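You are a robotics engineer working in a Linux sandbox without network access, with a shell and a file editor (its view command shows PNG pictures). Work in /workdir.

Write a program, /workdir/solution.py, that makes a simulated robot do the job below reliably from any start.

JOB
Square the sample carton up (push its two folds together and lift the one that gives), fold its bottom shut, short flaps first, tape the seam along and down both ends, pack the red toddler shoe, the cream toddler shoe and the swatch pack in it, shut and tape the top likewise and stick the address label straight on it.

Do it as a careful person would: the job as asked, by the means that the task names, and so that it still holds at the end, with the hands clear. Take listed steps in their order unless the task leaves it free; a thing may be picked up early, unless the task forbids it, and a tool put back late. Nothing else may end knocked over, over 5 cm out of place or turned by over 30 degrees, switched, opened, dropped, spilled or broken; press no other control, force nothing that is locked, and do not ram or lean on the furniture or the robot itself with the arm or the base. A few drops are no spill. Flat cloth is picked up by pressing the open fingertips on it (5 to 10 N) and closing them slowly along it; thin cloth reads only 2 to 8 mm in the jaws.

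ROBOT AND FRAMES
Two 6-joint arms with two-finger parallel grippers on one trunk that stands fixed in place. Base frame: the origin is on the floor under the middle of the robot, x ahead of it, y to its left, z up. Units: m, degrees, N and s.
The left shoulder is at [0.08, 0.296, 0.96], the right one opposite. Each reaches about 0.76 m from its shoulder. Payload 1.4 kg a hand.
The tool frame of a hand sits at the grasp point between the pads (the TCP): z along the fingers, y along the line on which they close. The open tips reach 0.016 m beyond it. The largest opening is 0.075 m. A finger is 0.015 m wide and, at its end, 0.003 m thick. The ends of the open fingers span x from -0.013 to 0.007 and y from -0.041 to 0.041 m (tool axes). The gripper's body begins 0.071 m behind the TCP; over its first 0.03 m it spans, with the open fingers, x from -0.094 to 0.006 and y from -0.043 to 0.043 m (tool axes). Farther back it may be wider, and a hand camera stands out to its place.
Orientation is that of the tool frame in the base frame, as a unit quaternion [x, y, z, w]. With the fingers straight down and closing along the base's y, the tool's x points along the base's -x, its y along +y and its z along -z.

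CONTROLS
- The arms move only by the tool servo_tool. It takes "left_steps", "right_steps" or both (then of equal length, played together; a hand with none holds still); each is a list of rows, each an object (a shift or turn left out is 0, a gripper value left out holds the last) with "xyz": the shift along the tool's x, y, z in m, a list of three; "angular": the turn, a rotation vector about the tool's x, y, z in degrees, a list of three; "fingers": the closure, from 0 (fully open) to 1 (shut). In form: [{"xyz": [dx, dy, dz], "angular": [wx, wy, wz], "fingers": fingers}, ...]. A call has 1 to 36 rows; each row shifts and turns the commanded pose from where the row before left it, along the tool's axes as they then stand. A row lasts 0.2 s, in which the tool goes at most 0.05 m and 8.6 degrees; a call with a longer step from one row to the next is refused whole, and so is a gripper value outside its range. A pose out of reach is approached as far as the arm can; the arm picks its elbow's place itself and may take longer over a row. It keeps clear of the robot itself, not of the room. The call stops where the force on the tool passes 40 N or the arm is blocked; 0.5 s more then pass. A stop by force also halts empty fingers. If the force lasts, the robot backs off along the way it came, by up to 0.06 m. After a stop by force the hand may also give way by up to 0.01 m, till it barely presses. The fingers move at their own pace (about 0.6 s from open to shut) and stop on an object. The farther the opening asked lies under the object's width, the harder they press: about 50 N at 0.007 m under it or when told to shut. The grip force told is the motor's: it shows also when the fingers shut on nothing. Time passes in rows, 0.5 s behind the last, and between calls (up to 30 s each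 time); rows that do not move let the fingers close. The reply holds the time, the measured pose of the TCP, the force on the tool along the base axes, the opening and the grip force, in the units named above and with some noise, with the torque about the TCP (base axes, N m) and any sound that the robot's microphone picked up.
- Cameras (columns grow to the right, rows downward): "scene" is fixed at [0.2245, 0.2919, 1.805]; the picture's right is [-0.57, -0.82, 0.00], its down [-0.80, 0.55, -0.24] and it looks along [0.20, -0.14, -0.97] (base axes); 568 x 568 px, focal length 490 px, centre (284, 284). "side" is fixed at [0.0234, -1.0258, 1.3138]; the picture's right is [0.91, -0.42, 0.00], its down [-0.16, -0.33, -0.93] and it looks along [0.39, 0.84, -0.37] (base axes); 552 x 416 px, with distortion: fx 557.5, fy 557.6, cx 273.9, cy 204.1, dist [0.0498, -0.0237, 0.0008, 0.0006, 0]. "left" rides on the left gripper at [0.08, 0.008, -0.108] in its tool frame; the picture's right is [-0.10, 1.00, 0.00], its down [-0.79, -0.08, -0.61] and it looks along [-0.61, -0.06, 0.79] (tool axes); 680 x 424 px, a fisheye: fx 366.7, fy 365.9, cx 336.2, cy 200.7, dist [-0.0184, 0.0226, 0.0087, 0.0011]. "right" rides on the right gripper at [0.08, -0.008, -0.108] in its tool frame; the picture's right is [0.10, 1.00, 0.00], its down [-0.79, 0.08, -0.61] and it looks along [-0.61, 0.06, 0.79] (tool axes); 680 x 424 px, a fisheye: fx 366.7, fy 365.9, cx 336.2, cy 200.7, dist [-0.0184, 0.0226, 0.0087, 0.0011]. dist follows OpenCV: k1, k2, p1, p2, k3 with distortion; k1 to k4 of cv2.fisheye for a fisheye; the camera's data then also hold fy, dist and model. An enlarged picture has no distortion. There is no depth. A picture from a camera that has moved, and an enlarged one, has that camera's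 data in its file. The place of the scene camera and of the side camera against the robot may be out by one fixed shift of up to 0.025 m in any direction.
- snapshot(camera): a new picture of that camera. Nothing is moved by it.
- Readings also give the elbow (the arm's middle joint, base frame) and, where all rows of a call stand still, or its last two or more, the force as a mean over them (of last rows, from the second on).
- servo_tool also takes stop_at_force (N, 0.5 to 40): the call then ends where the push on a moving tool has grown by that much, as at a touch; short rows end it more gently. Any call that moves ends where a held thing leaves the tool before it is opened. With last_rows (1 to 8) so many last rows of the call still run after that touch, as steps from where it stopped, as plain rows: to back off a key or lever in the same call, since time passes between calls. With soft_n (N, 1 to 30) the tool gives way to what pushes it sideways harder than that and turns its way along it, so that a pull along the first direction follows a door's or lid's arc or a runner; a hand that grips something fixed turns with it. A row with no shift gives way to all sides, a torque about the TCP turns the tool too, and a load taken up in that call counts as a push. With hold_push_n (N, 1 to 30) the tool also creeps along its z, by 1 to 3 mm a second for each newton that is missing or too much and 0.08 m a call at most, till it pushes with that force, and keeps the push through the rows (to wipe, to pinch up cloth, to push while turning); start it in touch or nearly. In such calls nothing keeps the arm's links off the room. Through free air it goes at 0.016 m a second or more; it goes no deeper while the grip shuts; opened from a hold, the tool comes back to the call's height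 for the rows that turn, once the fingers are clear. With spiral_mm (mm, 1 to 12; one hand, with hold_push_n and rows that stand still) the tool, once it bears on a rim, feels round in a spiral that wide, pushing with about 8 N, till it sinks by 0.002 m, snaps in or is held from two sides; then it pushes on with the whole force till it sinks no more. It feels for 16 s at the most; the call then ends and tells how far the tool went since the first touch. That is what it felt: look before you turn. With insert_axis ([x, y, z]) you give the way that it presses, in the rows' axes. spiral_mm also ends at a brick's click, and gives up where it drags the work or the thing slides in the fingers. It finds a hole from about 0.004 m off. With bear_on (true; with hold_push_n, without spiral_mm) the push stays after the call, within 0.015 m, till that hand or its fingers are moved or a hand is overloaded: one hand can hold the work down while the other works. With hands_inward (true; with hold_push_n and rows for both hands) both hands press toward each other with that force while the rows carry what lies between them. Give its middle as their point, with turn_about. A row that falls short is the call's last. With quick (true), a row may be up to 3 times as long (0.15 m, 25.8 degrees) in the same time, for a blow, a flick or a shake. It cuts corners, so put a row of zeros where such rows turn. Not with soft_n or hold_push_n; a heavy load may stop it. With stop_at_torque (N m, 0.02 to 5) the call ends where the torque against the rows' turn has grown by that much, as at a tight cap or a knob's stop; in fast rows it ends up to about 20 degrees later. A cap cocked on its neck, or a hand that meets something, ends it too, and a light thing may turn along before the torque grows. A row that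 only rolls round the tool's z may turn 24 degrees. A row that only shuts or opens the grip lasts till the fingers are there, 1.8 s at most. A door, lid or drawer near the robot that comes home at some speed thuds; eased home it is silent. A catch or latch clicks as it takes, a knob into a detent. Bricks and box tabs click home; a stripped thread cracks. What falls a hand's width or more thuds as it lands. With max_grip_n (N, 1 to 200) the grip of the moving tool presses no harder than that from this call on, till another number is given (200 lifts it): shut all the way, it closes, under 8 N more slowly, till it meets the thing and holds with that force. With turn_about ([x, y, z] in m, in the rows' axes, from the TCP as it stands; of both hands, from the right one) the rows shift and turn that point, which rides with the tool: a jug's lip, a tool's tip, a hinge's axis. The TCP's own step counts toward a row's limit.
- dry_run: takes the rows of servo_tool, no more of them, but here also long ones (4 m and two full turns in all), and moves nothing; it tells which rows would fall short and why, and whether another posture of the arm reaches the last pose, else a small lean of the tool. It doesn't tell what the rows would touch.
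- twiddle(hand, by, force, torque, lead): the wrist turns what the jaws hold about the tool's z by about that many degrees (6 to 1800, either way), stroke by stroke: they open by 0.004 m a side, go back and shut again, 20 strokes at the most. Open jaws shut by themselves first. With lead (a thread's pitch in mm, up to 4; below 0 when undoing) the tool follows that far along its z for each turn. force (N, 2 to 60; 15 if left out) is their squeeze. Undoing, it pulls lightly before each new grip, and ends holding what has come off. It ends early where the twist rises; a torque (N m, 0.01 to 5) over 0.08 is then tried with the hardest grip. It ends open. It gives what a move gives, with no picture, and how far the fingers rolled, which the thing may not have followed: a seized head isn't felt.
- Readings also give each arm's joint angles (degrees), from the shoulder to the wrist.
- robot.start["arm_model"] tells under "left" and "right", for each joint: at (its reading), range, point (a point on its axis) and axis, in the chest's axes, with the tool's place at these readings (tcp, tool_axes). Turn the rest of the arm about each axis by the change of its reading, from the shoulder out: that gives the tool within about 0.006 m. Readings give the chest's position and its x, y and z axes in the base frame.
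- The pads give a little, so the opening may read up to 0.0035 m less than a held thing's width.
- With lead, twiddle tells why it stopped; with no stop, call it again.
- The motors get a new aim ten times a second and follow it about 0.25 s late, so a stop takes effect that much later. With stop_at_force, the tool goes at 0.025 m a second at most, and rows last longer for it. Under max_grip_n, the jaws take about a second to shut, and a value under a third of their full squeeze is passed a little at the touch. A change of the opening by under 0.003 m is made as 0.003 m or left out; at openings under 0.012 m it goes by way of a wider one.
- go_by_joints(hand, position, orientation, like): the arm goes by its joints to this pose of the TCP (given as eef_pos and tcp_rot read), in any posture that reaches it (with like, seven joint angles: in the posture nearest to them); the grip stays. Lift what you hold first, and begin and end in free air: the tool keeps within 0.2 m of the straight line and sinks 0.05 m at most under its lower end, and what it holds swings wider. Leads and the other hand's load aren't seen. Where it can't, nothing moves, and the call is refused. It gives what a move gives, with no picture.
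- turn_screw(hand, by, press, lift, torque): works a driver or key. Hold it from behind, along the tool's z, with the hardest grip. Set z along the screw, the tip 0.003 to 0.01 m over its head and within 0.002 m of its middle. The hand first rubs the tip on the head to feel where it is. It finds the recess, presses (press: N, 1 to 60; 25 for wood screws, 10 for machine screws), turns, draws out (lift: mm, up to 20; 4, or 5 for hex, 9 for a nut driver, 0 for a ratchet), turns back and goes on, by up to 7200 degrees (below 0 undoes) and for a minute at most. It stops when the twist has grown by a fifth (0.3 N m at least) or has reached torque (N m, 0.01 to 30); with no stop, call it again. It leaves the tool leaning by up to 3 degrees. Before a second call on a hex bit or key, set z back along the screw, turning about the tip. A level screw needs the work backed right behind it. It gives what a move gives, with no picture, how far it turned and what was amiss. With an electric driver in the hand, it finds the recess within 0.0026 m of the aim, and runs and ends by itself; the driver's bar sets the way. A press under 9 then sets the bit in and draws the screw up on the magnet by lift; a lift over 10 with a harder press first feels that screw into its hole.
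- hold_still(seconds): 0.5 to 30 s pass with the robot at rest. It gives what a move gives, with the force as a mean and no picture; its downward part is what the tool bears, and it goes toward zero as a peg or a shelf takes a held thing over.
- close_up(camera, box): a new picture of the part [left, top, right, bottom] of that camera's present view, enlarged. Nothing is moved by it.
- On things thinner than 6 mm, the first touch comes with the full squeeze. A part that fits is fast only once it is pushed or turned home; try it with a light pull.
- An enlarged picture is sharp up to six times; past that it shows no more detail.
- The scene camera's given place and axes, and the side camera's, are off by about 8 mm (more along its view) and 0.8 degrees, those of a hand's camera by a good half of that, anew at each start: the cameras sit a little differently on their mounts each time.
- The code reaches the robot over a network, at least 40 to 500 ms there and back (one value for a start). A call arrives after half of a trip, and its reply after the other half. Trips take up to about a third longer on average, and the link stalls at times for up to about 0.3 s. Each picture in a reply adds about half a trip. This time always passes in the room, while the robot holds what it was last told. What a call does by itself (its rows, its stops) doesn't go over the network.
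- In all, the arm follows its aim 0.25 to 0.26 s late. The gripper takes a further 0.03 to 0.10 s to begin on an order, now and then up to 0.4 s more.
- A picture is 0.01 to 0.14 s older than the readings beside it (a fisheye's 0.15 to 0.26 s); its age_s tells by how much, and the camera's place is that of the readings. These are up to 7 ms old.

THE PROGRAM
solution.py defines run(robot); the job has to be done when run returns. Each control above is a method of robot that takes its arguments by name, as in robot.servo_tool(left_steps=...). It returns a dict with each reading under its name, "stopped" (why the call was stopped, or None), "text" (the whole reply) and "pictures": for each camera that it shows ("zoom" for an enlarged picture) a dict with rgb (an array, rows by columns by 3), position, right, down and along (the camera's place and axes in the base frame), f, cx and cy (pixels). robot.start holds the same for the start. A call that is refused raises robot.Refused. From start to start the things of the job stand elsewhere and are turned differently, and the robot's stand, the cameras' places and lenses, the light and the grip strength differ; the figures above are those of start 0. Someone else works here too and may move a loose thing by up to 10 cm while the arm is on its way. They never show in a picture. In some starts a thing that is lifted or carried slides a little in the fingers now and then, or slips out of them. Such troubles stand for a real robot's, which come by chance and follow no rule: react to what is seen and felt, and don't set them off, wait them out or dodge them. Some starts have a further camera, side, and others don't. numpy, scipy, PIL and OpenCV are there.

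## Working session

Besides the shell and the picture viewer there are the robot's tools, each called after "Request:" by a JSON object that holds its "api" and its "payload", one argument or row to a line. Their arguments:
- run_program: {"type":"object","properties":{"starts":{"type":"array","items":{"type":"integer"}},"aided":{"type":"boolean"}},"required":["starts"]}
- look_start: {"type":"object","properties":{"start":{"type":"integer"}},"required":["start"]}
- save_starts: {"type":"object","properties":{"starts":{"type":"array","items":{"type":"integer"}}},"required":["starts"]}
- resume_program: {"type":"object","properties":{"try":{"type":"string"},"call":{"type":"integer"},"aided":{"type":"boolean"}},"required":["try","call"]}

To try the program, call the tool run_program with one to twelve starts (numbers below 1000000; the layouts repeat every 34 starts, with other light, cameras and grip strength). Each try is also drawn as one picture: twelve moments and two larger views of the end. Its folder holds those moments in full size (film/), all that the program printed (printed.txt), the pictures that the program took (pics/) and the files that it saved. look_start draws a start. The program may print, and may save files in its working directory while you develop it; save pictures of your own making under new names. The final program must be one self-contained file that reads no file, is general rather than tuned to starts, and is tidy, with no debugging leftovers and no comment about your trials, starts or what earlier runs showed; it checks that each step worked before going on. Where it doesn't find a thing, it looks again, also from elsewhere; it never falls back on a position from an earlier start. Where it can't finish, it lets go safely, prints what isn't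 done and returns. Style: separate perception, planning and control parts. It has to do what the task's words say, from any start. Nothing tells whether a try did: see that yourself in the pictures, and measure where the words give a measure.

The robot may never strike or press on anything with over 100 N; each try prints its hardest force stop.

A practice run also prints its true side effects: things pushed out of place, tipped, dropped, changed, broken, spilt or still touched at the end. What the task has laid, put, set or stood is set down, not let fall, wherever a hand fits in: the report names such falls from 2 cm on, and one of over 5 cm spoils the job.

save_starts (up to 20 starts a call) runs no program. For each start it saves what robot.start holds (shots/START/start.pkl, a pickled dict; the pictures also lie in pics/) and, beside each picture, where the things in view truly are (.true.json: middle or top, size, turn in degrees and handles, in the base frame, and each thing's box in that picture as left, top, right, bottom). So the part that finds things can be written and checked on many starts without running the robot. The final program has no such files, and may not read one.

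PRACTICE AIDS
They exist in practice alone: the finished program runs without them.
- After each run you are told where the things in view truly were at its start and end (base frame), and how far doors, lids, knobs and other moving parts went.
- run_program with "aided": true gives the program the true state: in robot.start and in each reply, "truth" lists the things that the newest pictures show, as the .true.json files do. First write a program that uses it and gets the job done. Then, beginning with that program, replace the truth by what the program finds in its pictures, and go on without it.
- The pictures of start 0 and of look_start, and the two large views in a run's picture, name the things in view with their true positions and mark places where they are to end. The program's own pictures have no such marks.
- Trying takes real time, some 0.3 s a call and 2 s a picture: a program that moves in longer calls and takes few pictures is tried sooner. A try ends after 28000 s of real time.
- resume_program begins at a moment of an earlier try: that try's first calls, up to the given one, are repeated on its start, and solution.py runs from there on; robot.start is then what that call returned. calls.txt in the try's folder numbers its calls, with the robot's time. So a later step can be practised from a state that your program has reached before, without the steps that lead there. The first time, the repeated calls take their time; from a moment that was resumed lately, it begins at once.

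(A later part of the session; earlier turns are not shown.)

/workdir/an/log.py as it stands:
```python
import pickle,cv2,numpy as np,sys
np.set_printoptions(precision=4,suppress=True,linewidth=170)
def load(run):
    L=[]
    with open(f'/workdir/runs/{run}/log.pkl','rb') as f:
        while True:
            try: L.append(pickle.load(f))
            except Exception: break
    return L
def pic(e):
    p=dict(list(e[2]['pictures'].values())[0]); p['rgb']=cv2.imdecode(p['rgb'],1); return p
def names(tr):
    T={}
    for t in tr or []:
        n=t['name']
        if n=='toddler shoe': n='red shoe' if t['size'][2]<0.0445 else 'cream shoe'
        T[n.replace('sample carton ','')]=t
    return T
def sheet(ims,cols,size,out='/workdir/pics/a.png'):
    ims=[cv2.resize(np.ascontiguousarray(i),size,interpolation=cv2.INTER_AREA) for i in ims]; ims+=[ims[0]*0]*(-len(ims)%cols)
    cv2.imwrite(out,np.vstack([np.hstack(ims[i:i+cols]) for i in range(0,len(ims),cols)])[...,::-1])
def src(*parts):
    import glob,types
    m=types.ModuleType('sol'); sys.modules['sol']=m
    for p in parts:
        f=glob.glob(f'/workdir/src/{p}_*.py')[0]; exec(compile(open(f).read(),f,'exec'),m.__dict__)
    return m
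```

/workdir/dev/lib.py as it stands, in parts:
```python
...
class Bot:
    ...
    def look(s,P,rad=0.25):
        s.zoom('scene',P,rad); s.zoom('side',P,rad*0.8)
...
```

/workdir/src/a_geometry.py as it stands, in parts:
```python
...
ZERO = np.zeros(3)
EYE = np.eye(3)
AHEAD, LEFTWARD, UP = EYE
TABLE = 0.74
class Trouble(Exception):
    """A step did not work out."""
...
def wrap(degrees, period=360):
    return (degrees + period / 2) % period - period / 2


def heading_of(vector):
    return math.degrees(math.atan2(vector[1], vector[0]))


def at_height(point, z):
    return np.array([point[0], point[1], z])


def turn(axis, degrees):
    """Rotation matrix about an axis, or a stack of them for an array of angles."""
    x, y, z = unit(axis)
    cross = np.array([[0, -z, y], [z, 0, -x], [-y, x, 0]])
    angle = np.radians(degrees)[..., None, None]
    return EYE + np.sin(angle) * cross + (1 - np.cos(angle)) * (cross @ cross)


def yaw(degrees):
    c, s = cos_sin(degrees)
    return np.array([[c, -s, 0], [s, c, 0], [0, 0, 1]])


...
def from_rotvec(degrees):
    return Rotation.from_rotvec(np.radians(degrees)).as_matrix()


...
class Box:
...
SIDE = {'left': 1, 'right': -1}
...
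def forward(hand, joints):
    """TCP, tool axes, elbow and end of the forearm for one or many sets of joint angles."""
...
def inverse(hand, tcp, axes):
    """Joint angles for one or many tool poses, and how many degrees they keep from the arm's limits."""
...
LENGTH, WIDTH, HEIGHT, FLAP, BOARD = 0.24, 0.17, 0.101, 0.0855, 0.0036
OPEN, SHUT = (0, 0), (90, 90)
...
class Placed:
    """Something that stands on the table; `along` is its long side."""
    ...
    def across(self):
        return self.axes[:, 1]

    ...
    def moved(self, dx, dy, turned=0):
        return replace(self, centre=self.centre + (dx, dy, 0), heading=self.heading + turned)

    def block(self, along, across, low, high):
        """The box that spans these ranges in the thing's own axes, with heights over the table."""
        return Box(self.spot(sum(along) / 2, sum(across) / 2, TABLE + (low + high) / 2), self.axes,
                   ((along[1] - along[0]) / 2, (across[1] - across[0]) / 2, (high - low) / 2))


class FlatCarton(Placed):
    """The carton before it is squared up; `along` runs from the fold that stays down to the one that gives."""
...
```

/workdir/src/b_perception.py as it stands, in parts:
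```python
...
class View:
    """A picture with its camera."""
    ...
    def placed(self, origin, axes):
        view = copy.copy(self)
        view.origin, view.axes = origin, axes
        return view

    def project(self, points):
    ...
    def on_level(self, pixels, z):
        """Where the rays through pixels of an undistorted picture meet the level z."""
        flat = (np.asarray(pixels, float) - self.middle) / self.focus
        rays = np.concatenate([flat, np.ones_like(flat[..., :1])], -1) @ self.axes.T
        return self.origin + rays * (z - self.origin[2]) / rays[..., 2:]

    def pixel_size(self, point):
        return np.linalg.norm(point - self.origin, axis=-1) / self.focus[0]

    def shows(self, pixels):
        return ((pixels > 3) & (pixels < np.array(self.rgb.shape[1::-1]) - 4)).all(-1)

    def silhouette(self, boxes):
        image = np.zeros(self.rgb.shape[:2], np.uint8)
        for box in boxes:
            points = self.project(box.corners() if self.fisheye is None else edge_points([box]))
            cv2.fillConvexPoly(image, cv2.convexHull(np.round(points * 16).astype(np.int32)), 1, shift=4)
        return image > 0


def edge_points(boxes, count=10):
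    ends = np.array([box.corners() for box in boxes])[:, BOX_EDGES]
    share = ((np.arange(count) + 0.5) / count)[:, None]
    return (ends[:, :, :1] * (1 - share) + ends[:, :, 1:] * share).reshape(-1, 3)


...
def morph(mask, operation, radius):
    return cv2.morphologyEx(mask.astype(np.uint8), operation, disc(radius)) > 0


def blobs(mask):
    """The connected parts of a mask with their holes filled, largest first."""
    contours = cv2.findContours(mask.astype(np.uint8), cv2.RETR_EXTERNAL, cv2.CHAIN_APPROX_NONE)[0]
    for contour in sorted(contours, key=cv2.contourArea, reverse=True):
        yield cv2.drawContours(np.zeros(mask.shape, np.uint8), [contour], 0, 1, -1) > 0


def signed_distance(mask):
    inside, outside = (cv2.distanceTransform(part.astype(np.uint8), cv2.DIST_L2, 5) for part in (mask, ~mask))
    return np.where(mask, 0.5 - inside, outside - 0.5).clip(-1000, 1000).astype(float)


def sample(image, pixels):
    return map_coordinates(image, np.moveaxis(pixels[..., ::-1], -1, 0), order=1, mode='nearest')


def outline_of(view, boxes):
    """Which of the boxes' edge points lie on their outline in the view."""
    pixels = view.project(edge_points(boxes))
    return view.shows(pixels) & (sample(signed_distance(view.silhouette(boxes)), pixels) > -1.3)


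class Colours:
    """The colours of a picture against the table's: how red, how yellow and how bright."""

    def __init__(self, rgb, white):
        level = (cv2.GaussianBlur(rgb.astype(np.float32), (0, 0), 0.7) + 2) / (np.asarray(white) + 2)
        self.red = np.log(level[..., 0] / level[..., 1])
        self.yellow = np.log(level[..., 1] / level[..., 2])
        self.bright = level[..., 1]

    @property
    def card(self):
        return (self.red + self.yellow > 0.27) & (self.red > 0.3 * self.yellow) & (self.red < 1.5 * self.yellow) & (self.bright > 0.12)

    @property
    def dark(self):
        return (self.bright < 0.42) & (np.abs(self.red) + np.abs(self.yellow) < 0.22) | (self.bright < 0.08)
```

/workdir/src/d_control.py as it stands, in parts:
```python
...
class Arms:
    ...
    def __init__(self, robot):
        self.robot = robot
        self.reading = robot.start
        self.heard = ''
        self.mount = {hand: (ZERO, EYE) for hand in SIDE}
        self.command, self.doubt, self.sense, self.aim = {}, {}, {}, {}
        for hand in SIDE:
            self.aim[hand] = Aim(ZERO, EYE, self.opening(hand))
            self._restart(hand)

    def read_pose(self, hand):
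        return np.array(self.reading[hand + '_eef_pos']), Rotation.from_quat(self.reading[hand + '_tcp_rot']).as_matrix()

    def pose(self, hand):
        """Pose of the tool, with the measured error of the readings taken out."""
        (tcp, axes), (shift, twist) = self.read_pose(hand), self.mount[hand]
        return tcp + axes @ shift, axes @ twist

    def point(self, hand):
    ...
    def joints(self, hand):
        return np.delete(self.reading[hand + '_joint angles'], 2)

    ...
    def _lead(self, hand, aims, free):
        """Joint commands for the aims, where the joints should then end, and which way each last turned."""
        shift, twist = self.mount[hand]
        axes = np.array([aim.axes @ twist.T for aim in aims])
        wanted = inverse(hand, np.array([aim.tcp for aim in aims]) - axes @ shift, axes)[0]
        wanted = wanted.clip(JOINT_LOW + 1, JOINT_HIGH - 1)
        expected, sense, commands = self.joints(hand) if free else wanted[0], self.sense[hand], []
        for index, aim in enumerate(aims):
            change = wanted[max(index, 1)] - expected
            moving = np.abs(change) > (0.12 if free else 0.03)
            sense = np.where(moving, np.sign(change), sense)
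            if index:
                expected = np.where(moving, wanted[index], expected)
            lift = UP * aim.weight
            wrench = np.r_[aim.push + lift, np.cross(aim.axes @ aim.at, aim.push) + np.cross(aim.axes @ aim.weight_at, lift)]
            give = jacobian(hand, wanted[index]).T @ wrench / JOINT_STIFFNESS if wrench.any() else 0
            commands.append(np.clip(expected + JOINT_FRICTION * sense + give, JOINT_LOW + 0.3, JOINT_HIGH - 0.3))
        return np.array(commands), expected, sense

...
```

View /workdir/pics/a.png

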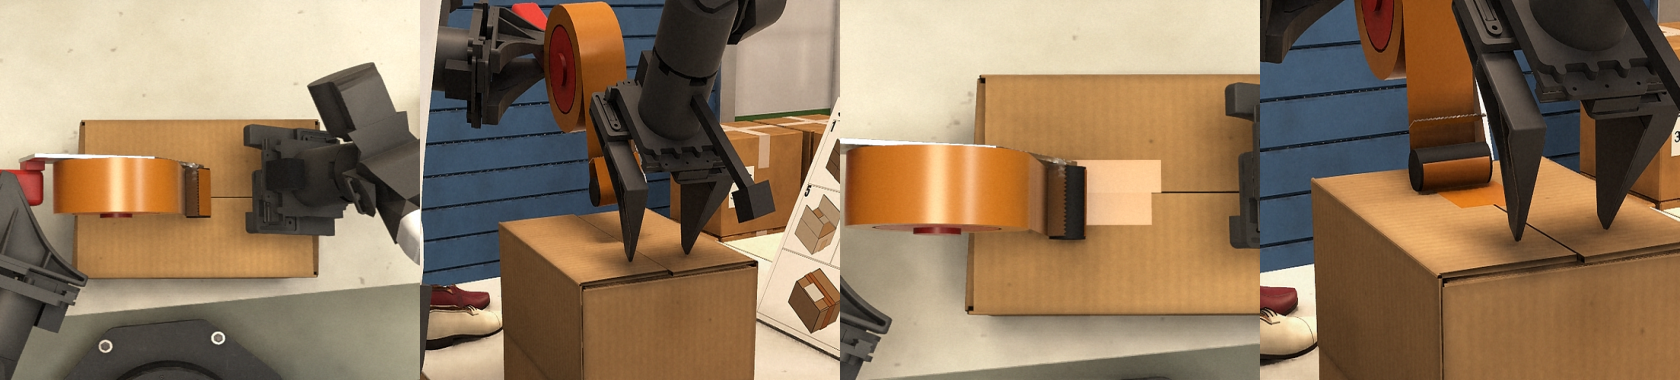

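```bash
cd /workdir; cat >> src/a_geometry.py <<'E'

# --- The other things ---

class Gun(Placed):
    """The tape gun lying on its side, head first; the points below are taken from its middle."""
    MID_HEIGHT = 0.029
    HANDLE, ROLL, ROLLER = np.array([[-0.0935, -0.0175, 0], [0.026, 0.007, 0], [0.141, -0.050, 0]])
    ROLL_RADIUS, ROLLER_RADIUS = 0.0555, 0.012
    WEIGHT, WEIGHT_AT = 5.4, np.array([0.02, 0, 0])

    @property
    def middle(self):
        return at_height(self.centre, TABLE + self.MID_HEIGHT)

    def handle(self):
        return [Box(self.middle + self.axes @ self.HANDLE, self.axes, (0.0615, 0.0095, 0.014))]

    def boxes(self):
        roll = [Box(self.middle + self.axes @ self.ROLL, yaw(angle), (self.ROLL_RADIUS, 0.023, self.MID_HEIGHT))
                for angle in (0, 45, 90, 135)]
        return self.handle() + roll + [self.block((0.08, 0.154), (-0.063, 0.0), 0, 0.058)]


class Shoe(Placed):
    SIZE = (0.141, 0.05, 0.045)

    def boxes(self):
        length, width, height = self.SIZE
        return [self.block((-length / 2, length / 2), (-width / 2, width / 2), 0, height)]


class Swatch(Shoe):
    SIZE = (0.075, 0.046, 0.025)


class Label(Placed):
    """The label; on its feeder, `along` points to the end that stands out."""
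    HALF = (0.057, 0.038)
    FEEDER_HEIGHT = 0.075

    def sheet(self):
        return [Box(self.centre, self.axes, (*self.HALF, 0.0002))]

    def boxes(self):
        return self.sheet() + [self.block((-0.086, 0.034), (-0.06, 0.06), 0, self.FEEDER_HEIGHT)]

E
python3 - <<'E'
import re
s=open('src/b_perception.py').read()
s=s[:s.index('class Colours')]+'''def table_white(view):
    """The table's colour in a view."""
    spots = np.stack(np.meshgrid(np.arange(0.3, 0.68, 0.01), np.arange(-0.5, 0.55, 0.01), [TABLE]), -1).reshape(-1, 3)
    pixels = view.project(spots)
    columns, rows = pixels[view.shows(pixels)].astype(int).T
    colours = view.rgb[rows, columns].astype(float)
    if len(colours) < 50:
        raise Trouble('the table is not in view')
    low, high = np.percentile(colours[:, 2], (70, 92))
    return np.median(colours[(colours[:, 2] >= low) & (colours[:, 2] <= high)], axis=0)


class Look:
    """A view with its colours against the table's (how red, yellow and bright) and the part that the arms hide."""

    def __init__(self, view, white, balls=()):
        self.view = view
        level = (cv2.GaussianBlur(view.rgb.astype(np.float32), (0, 0), 0.7) + 2) / (white + 2)
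        self.red = np.log(level[..., 0] / level[..., 1])
        self.yellow = np.log(level[..., 1] / level[..., 2])
        self.bright = level[..., 1]
        warm = self.red + self.yellow
        self.brown = (warm > 0.27) & (self.red > 0.3 * self.yellow) & (self.red < 1.5 * self.yellow) & (self.bright > 0.12)
        self.card = self.brown & (warm < 0.85) & (self.bright > 0.2)
        self.reddish = (self.red > 0.35) & (self.yellow < 0.35 * self.red)
        self.blue = (self.yellow < -0.2) & (self.red < 0.05)
        self.dark = (self.bright < 0.45) & (np.abs(self.red) + np.abs(self.yellow) < 0.3) | (self.bright < 0.1)
        hidden = np.zeros(self.red.shape, np.uint8)
        for ball in balls:
            centre = np.clip(view.project(ball[:3]), -1e5, 1e5).astype(int)
            cv2.circle(hidden, tuple(centre.tolist()), int((ball[3] + 0.012) / view.pixel_size(ball[:3])), 1, -1)
        self.hidden = hidden > 0

    def patches(self, mask, z, least=0.0):
        """Each connected part of a mask, with the rectangle that it covers on the level z: (part, place, length, width)."""
        for part in blobs(mask):
            contour = max(cv2.findContours(part.astype(np.uint8), cv2.RETR_EXTERNAL, cv2.CHAIN_APPROX_NONE)[0], key=len)
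            points = self.view.on_level(contour[:, 0], z)[:, :2].astype(np.float32)
            if cv2.contourArea(points) < least:
                return
            centre, size, angle = cv2.minAreaRect(points * 1000)
            place = Placed(np.array([centre[0] / 1000, centre[1] / 1000, z]), angle + 90 * (size[1] > size[0]))
            yield part, place, max(size) / 1000, min(size) / 1000

    def clean(self, mask, specks=0.0, gaps=0.0):
        """A mask without specks and gaps up to these radii."""
        size = (self.view.origin[2] - TABLE - 0.05) / self.view.focus[0]
        if specks:
            mask = morph(mask, cv2.MORPH_OPEN, specks / size)
        return morph(mask, cv2.MORPH_CLOSE, gaps / size) if gaps else mask

    def at(self, image, points):
        return sample(image.astype(float), self.view.project(np.array(points)))

    def fit(self, mask, model, count, reach=0.012):
        """Fits the outline of model(x), a list of boxes, to a mask; gives x and the share of the outline that agrees."""
        distance, x = signed_distance(mask), np.zeros(count)
        size = self.view.pixel_size(model(x)[0].centre)
        for scale in (reach, reach / 3, 0.0015):
            outline = outline_of(self.view, model(x))
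            seen = outline & (self.at(self.hidden, edge_points(model(x))) < 0.5)
            if seen.sum() <= 0.45 * outline.sum():
                return x, 0.0

            def misfit(x):
                return self.at(distance, edge_points(model(x))[seen]) * size / scale

            x = least_squares(lambda x: np.r_[misfit(x), 0.02 * x], x, loss='cauchy', max_nfev=15, ftol=1e-3).x
        return x, float(np.mean(np.abs(misfit(x)) < 2.2))


def nudged(thing, x):
    """A thing shifted by x[0] and x[1] mm and turned by x[2] degrees."""
    return thing.moved(x[0] / 1000, x[1] / 1000, x[2])


def in_reach(place):
    return 0.15 < place.centre[0] < 0.78 and abs(place.centre[1]) < 0.68


def find_flat_carton(look):
    mask = look.clean(look.card, 0.002, 0.005)
    for _, place, length, width in look.patches(look.clean(mask, 0.02), TABLE + 0.01, 0.05):
        if abs(length - 2 * FlatCarton.HALF) < 0.04 and abs(width - HEIGHT - 2 * FLAP) < 0.04:
            def slot_brightness(flat):
                return min(look.at(look.bright, [flat.spot(along, across, TABLE + 0.012) for across in (-0.11, -0.08, 0.08, 0.11)]).mean()
                           for along in WIDTH - flat.HALF + np.arange(-0.02, 0.02, 0.001))

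            flat = min((FlatCarton(place.centre, wrap(place.heading + half)) for half in (0, 180)), key=slot_brightness)
            x, agreement = look.fit(mask, lambda x: nudged(flat, x).boxes(), 3)
            if agreement > 0.6:
                return nudged(flat, x)
    return None


def find_carton(look, expected):
    """The flat or squared carton, in the state and roughly at the place expected."""
    sheared = isinstance(expected, Carton) and expected.lower == OPEN
    mask = look.clean(look.brown if isinstance(expected, Carton) else look.card, 0.002, 0.005)
    mask = np.any([part for part, *_ in look.patches(mask, TABLE, 0.003)] or [mask], axis=0)

    def varied(start, x):
        return replace(nudged(start, x), shear=start.shear + x[3]) if sheared else nudged(start, x)

    def middle(image):
        return look.view.on_level(np.argwhere(image).mean(0)[::-1], TABLE + 0.1)

    bulk = next(blobs(look.clean(mask, 0.03)), None)
    if bulk is None:
        return None
    dx, dy, _ = middle(bulk) - middle(look.view.silhouette(expected.boxes()))
    for start in [expected] + [expected.moved(dx, dy, turned) for turned in (0, 15, -15, 35, -35, 60, -60, 90)]:
        x, agreement = look.fit(mask, lambda x: varied(start, x).boxes(), 3 + sheared)
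        covered = look.view.silhouette(varied(start, x).boxes()) & ~look.hidden
        if agreement > 0.62 and mask[covered].mean() > 0.9:
            return varied(start, x)
    return None


def find_gun(look):
    parts = [patch for patch in look.patches(look.clean(look.reddish, 0.002), TABLE + 0.04, 0.001) if in_reach(patch[1])]
    hubs = [place for _, place, length, width in parts if 0.06 < width and length < 0.095]
    for (part, place, length, width), hub in itertools.product(parts, hubs):
        ahead, aside, _ = (hub.centre - place.centre) @ place.axes
        if 0.09 < length < 0.15 and width < 0.04 and 0.09 < abs(ahead) < 0.15 and 0.005 < aside * np.sign(ahead) < 0.045:
            heading = wrap(place.heading + 180 * (ahead < 0))
            gun = Gun(place.centre - yaw(heading) @ Gun.HANDLE, heading)
            x, agreement = look.fit(part, lambda x: nudged(gun, x).handle(), 3, reach=0.006)
            if agreement > 0.6:
                return nudged(gun, x)
    return None


def as_shoe(look, mask, mark=None):
    """The part of a mask that has the size of a shoe and covers the mark."""
    for part, place, length, width in look.patches(mask, TABLE + 0.02, 0.0035):
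        if 0.125 < length < 0.16 and 0.041 < width < 0.068 and in_reach(place) and (mark is None or part[mark].mean() > 0.8):
            points = look.view.on_level(np.argwhere(part)[:, ::-1], TABLE + 0.02)[:, :2]
            shoe = Shoe(place.centre, heading_of(np.linalg.eigh(np.cov(points.T))[1][:, 1]))
            return replace(shoe, centre=shoe.centre + shoe.across * ((points.mean(0) - shoe.centre[:2]) @ shoe.across[:2]))
    return None


def find_red_shoe(look):
    upper = look.reddish & (look.yellow < -0.03)
    insole = look.brown & look.clean(upper, gaps=0.025)
    return as_shoe(look, look.clean(look.clean(upper | insole, gaps=0.004), 0.004))


def find_cream_shoe(look):
    """Its brown insole tells where it is; a little more yellow than the table, or a sharp edge, tells its outline."""
    yellow = cv2.GaussianBlur(look.yellow, (0, 0), 1.5)
    edge = np.abs(cv2.GaussianBlur(look.bright, (0, 0), 3) - look.bright)
    for insole, place, length, width in look.patches(look.clean(look.brown, 0.002, 0.002), TABLE + 0.025, 0.0005):
        rim = morph(insole, cv2.MORPH_DILATE, 0.008 / look.view.pixel_size(place.centre)) & ~insole
        if length < 0.095 and width < 0.045 and length > 1.6 * width and in_reach(place) and look.reddish[rim].mean() < 0.1:
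            table = np.median(look.at(yellow, place.centre + turn(UP, np.arange(0, 360, 10)) @ (0.07, 0, 0)))
            for step, sharp in itertools.product((0.04, 0.03, 0.055, 0.022), (0.06, 0.035)):
                shoe = as_shoe(look, look.clean(np.any(list(itertools.islice(blobs(look.clean(
                    (yellow > table + step) | (edge > sharp) | insole, gaps=0.002)), 12)), axis=0), 0.007), insole)
                if shoe:
                    return shoe
    return None


def find_swatch(look):
    """The pack is blue at both ends of its white band."""
    mask = look.clean(look.blue, 0.002)
    ends = [patch for patch in look.patches(mask, TABLE + Swatch.SIZE[2], 0.0003) if in_reach(patch[1]) and patch[2] < 0.09]
    for first, second in itertools.combinations_with_replacement(ends, 2):
        hull = cv2.convexHull(np.argwhere(first[0] | second[0])[:, ::-1].astype(np.int32))
        both = cv2.fillConvexPoly(np.zeros(mask.shape, np.uint8), hull, 1)
        _, place, length, width = next(look.patches(both, TABLE + Swatch.SIZE[2]))
        if abs(length - Swatch.SIZE[0]) < 0.012 and abs(width - Swatch.SIZE[1]) < 0.012:
            return Swatch(place.centre, place.heading)
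    return None


def find_label_on_feeder(look):
    """The label is the bright tongue that reaches into the dark top of the feeder."""
    top = TABLE + Label.FEEDER_HEIGHT
    dark = look.clean(look.dark, 0.004)
    for part, place, length, width in look.patches(dark, top, 0.004):
        if not (length < 0.19 and width > 0.1 and in_reach(place)):
            continue
        hull = cv2.fillConvexPoly(np.zeros(dark.shape, np.uint8), cv2.convexHull(np.argwhere(part)[:, ::-1].astype(np.int32)), 1)
        for _, tongue, _, _ in look.patches(look.clean((hull > 0) & ~part, 0.01), top, 0.004):
            labels = [Label(tongue.centre, wrap(tongue.heading + quarter)) for quarter in (0, 90, 180, 270)]
            label = min(labels, key=lambda label: look.at(part, [label.spot(out, aside, top) for out in (0.046, 0.051, 0.056)
                                                                 for aside in (-0.02, 0, 0.02)]).mean())
            label = replace(label, centre=label.spot(0.012, 0, top))
            free_end = look.view.silhouette([label.block((0.025, 0.1), (-0.07, 0.07), 0.074, 0.076)])
            shown = copy.copy(look)
            shown.hidden = look.hidden | free_end
            x, agreement = shown.fit(~part, lambda x: nudged(label, x).sheet(), 3, reach=0.006)
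            if agreement > 0.75:
                return nudged(label, x)
    return None


def find_label_on_carton(look, expected):
    white = (look.red + look.yellow < 0.1) & (look.bright > 0.6)
    mask = look.clean(look.clean(white, gaps=0.004), 0.004)
    x, agreement = look.fit(mask, lambda x: nudged(expected, x).sheet(), 3)
    return nudged(expected, x) if agreement > 0.55 else None


def find_table_edge(look):
    """The table's front edge, as x = slope * y + offset."""
    xs, ys = np.arange(0.55, 0.1, -0.004), np.arange(-0.26, 0.1, 0.02)
    covered = look.clean((look.bright > 0.62) | look.brown | look.reddish, gaps=0.01)
    ends = np.array([xs[np.argmin(np.r_[look.at(covered, [(x, y, TABLE) for x in xs[:-1]]) > 0.5, False])] for y in ys])
    slope = np.median((ends[8:] - ends[:-8]) / (ys[8:] - ys[:-8]))
    return slope, np.median(ends - slope * ys)


def taped(look, middle, run, aside, spots):
    """For spots along a line on the carton: whether they differ in colour from the bare card at both sides."""
    def colour(spot, offsets):
        points = [middle + run * (spot + along) + aside * offset for along in (-0.003, 0.003) for offset in offsets]
        return np.array([np.median(look.at(image, points)) for image in (look.red, look.yellow, 0.5 * np.log(look.bright))])

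    return [bool(np.linalg.norm(colour(spot, (-0.012, -0.008, 0.008, 0.012)) - colour(spot, (-0.05, -0.042, 0.042, 0.05))) > 0.06)
            for spot in spots]


def find_fingertips(looks, camera):
    """The open fingertips in a hand's camera (placed in the tool frame): the top of what is dark in all of its looks."""
    fingers = morph(np.max([look.bright for look in looks], axis=0) < 0.42, cv2.MORPH_OPEN, 1)
    expected = camera.project(Calibration.FINGERTIPS)
    rows, columns = np.nonzero(np.any([part for part in itertools.islice(blobs(fingers), 2) if part[-60:].any()] or [fingers], axis=0))
    tips = []
    for column, _ in expected:
        near = np.abs(columns - column) < 70
        if not near.any():
            return None
        end = near & (rows < rows[near].min() + 3)
        tips.append((columns[end].mean(), rows[near].min() - 0.5))
    return np.array(tips) if np.abs(tips - expected).max() < 65 else None


class Calibration:
    """Finds the errors of the arms' readings and of the cameras' places from the flat carton's outline in many looks."""
    FINGERTIPS = np.array([[0.005, -0.039, 0.016], [0.005, 0.039, 0.016]])
    FLAT_SPREAD = [0.03, 0.03, 3]
    SCENE_SPREAD = [0.014] * 3 + [0.6] * 3
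    HAND_SPREAD = [0.8, 0.8, 0.8, 2.5, 2.5, 2.5] + [0.006] * 3 + [0.005, 0.005, 0.011] + [0.4] * 3

    def __init__(self, flat, scene_look, hand_looks):
        """hand_looks holds for each hand a list of (look, joint angles)."""
        self.start, self.scene_look, self.hand_looks = flat, scene_look, hand_looks
        self.spread = np.array(self.FLAT_SPREAD + self.SCENE_SPREAD + self.HAND_SPREAD * 2)
        self.cameras, self.tips = {}, {}
        for hand, looks in hand_looks.items():
            view, (tcp, axes, _, _) = looks[0][0].view, forward(hand, looks[0][1])
            self.cameras[hand] = view.placed(axes.T @ (view.origin - tcp), axes.T @ view.axes)
            self.tips[hand] = find_fingertips([look for look, _ in looks], self.cameras[hand])
        self.looks = [scene_look] + [look for hand in SIDE for look, _ in hand_looks[hand]]
        self._unpack(np.zeros(len(self.spread)))
        self.distances = [signed_distance(self._carton_mask(look)) for look in self.looks]

    def _carton_mask(self, look):
        expected = look.view.silhouette(self.start.boxes())
        mask = morph(morph(look.card, cv2.MORPH_OPEN, 3), cv2.MORPH_CLOSE, 5)
        return np.any([part for part in itertools.islice(blobs(mask), 4) if expected[part].mean() > 0.4] or [mask], axis=0)

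    def _unpack(self, x):
        flat, scene, *hands = np.split(x * self.spread, (3, 9, 27))
        self.flat = self.start.moved(*flat)
        self.scene_error = scene[:3], from_rotvec(scene[3:])
        view = self.scene_look.view
        self.views = [view.placed(view.origin + scene[:3], self.scene_error[1] @ view.axes)]
        self.arm_error, self.tip_misfit = {}, []
        for hand, values in zip(SIDE, hands):
            offsets, shift, slide, twist = np.split(values, (6, 9, 12))
            self.arm_error[hand] = offsets, shift
            camera = self.cameras[hand]
            camera = camera.placed(camera.origin + camera.axes @ slide, camera.axes @ from_rotvec(twist))
            tcps, frames, _, _ = forward(hand, np.array([joints for _, joints in self.hand_looks[hand]]) + offsets)
            self.views += [camera.placed(tcp + shift + axes @ camera.origin, axes @ camera.axes) for tcp, axes in zip(tcps, frames)]
            if self.tips[hand] is not None:
                self.tip_misfit.append((camera.project(self.FINGERTIPS) - self.tips[hand]).ravel() / 3)

    def solve(self):
        """Sets flat, scene_error and arm_error; gives the share of all outlines that agrees."""
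        x = np.zeros(len(self.spread))
        covers = [signed_distance(morph(look.dark, cv2.MORPH_OPEN, 5) | look.hidden) for look in self.looks]
        for scale in (40, 20, 8, 3, 1.5):
            points = edge_points(self.flat.boxes())
            chosen = [outline_of(view, self.flat.boxes()) & (sample(cover, view.project(points)) > min(scale, 15) + 3)
                      for view, cover in zip(self.views, covers)]

            def misfit(x):
                self._unpack(x)
                points = edge_points(self.flat.boxes())
                return np.concatenate([sample(distance, view.project(points[seen]))
                                       for view, distance, seen in zip(self.views, self.distances, chosen)])

            def residuals(x):
                off = misfit(x)
                return np.concatenate([0.25 * off / np.sqrt(1 + (off / scale) ** 2) / max(1, scale / 4), *self.tip_misfit, x])

            x = least_squares(residuals, x, max_nfev=8, ftol=2e-3).x
            off = misfit(x)
        return float(np.mean(np.abs(off) < 2.5))

'''
s=s.replace('(3, 9, 27)','(3, 9, 24)')
open('src/b_perception.py','w').write(s)
s=open('src/d_control.py').read()
s=s.replace("self.mount = {hand: (ZERO, EYE) for hand in SIDE}","self.error = {hand: (np.zeros(6), ZERO) for hand in SIDE}")
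s=s.replace('''        (tcp, axes), (shift, twist) = self.read_pose(hand), self.mount[hand]
        return tcp + axes @ shift, axes @ twist
''','''        offsets, shift = self.error[hand]
        tcp, axes, _, _ = forward(hand, self.joints(hand) + offsets)
        return tcp + shift, axes
''')
s=s.replace('''        shift, twist = self.mount[hand]
        axes = np.array([aim.axes @ twist.T for aim in aims])
        wanted = inverse(hand, np.array([aim.tcp for aim in aims]) - axes @ shift, axes)[0]
''','''        offsets, shift = self.error[hand]
        wanted = inverse(hand, np.array([aim.tcp - shift for aim in aims]), np.array([aim.axes for aim in aims]))[0] - offsets
''')
open('src/d_control.py','w').write(s)
E
cat > an/p1.py <<'E'
from log import *
import time
globals().update({k:v for k,v in src('a','b').__dict__.items() if k[0]!='_'})
def flat_truth(T):
    a,b=np.array(T['left wall']['centre']),np.array(T['back wall']['centre']); hd=(heading_of(b-a)+T['inside']['yaw'])/2
    return FlatCarton(((a+yaw(hd)[:,0]*.12)+(b-yaw(hd)[:,0]*.085))/2,hd)
def dd(a,b,per=360): return None if a is None else (((a.centre-b.centre)[:2]*1000).round().astype(int).tolist(),round(float(wrap(a.heading-b.heading,per)),1))
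if __name__=='__main__':
  for st in (5,12,27,33):
    L=load(f'036_start{st}'); T={}
    for e in L: T.update(names(e[2].get('truth')))
    ft=flat_truth(T); H={'left':[],'right':[]}; k=0; t0=time.time()
    for i,e in enumerate(L):
        if 'time' in e[2]: r=e[2]
        if e[0]=='snapshot' and e[1]['camera']=='scene': ov=View(pic(e)); white=table_white(ov)
        if e[0]=='close_up' and i<5: sl=Look(View(pic(e)),white)
        if e[0]=='snapshot' and e[1]['camera']!='scene':
            k+=1; h=e[1]['camera']
            if (k+1)//2 in (3,5,7,8): v=View(pic(e)); H[h].append((Look(v,table_white(v)),np.delete(r[h+'_joint angles'],2)))
    f=find_flat_carton(sl); c=Calibration(f,sl,H); a=c.solve(); print(st,dd(f,ft),'->',dd(c.flat,ft),round(a,2),(c.scene_error[0]*1000).round(),round(time.time()-t0,1))
    for h in SIDE:
        o,sh=c.arm_error[h]; q=np.delete(L[0][2][h+'_joint angles'],2); q2=np.array([20,25,92,63,90,20.])
        print('   ',h,o.round(1),(sh*1000).round(),'tcp err',[((forward(h,q+o)[0]+sh-forward(h,q)[0])*1000).round() for q in (q,q2)],c.tips[h] is not None)
    lk=Look(ov.placed(ov.origin+c.scene_error[0],c.scene_error[1]@ov.axes),white); P=lambda k,o=0:Placed(np.array(T[k]['centre']),T[k]['yaw']+o)
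    print('    gun',dd(find_gun(lk),P('red tape gun')),'red',dd(find_red_shoe(lk),P('red shoe'),180),'cream',dd(find_cream_shoe(lk),P('cream shoe'),180),'sw',dd(find_swatch(lk),P('swatch pack'),180),'label',dd(find_label_on_feeder(lk),P('address label',-90)),np.round(find_table_edge(lk),3),round(time.time()-t0,1))
E
cd an; python3 p1.py 2>&1 | tail -20 | cut -c1-220
```

```text
5 ([2, 16], -0.7) -> ([5, -4], -0.4) 0.67 [  3. -13.  -9.] 1.3
    left [-0.  -0.1  0.1 -1.4 -0.6 -0.5] [0. 2. 0.] tcp err [array([ 5., -1., -1.]), array([ 5., -1., -1.])] True
    right [ 0.  -0.3 -0.2 -1.2  1.1 -0.1] [-1.  2.  1.] tcp err [array([ 3., -4.,  2.]), array([6., 1., 2.])] True
    gun ([9, -4], -0.5) red None cream ([5, -7], -4.1) sw ([6, -6], -0.9) label ([6, -5], -1.9) [0.025 0.286] 1.4
12 ([10, -15], 0.0) -> ([4, -3], 0.1) 0.82 [-3.  7.  3.] 1.3
    left [ 0.1  0.2  0.3 -0.8  1.  -0.9] [ 3. -2.  2.] tcp err [array([ 5.,  0., -1.]), array([ 4.,  0., -2.])] True
    right [ 0.2 -0.1 -0.2 -1.1  0.8 -2.5] [-2.  1.  1.] tcp err [array([ 3., -5.,  2.]), array([ 4., -0.,  2.])] True
    gun ([10, -2], 0.4) red None cream None sw ([2, -2], -0.9) label None [-0.05   0.225] 1.4
27 ([-14, -5], 0.6) -> ([3, -2], 0.1) 0.67 [10.  1. -1.] 1.1
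    left [ 0.3 -0.3  0.1 -2.9 -0.1  0.6] [-6.  1.  2.] tcp err [array([ 5., -2.,  1.]), array([ 4., -5.,  2.])] True
    right [ 0.   0.2  0.   1.7  0.6 -3.8] [ 4. -1.  2.] tcp err [array([-4., -4.,  2.]), array([-3., -8.,  2.])] True
    gun ([8, 0], -0.1) red None cream None sw ([0, -2], -0.3) label ([6, -3], -0.7) [-0.05   0.243] 1.2
33 ([-4, 19], 0.1) -> ([-6, 4], -0.1) 0.5 [-1. -8. -1.] 1.0
    left [-0.2  0.3  0.5  1.   0.7 -1.1] [-0.  4. -1.] tcp err [array([-6.,  9., -3.]), array([-6., 10., -4.])] True
    right [ 0.3  0.7  0.7  2.3  2.  -3. ] [ 1. -2. -5.] tcp err [array([-13.,  -3.,  -7.]), array([-11., -13.,  -9.])] True
    gun ([-1, 4], -0.3) red None cream None sw ([-6, 2], -2.7) label ([-4, 4], 1.5) [0.1   0.248] 1.2
```

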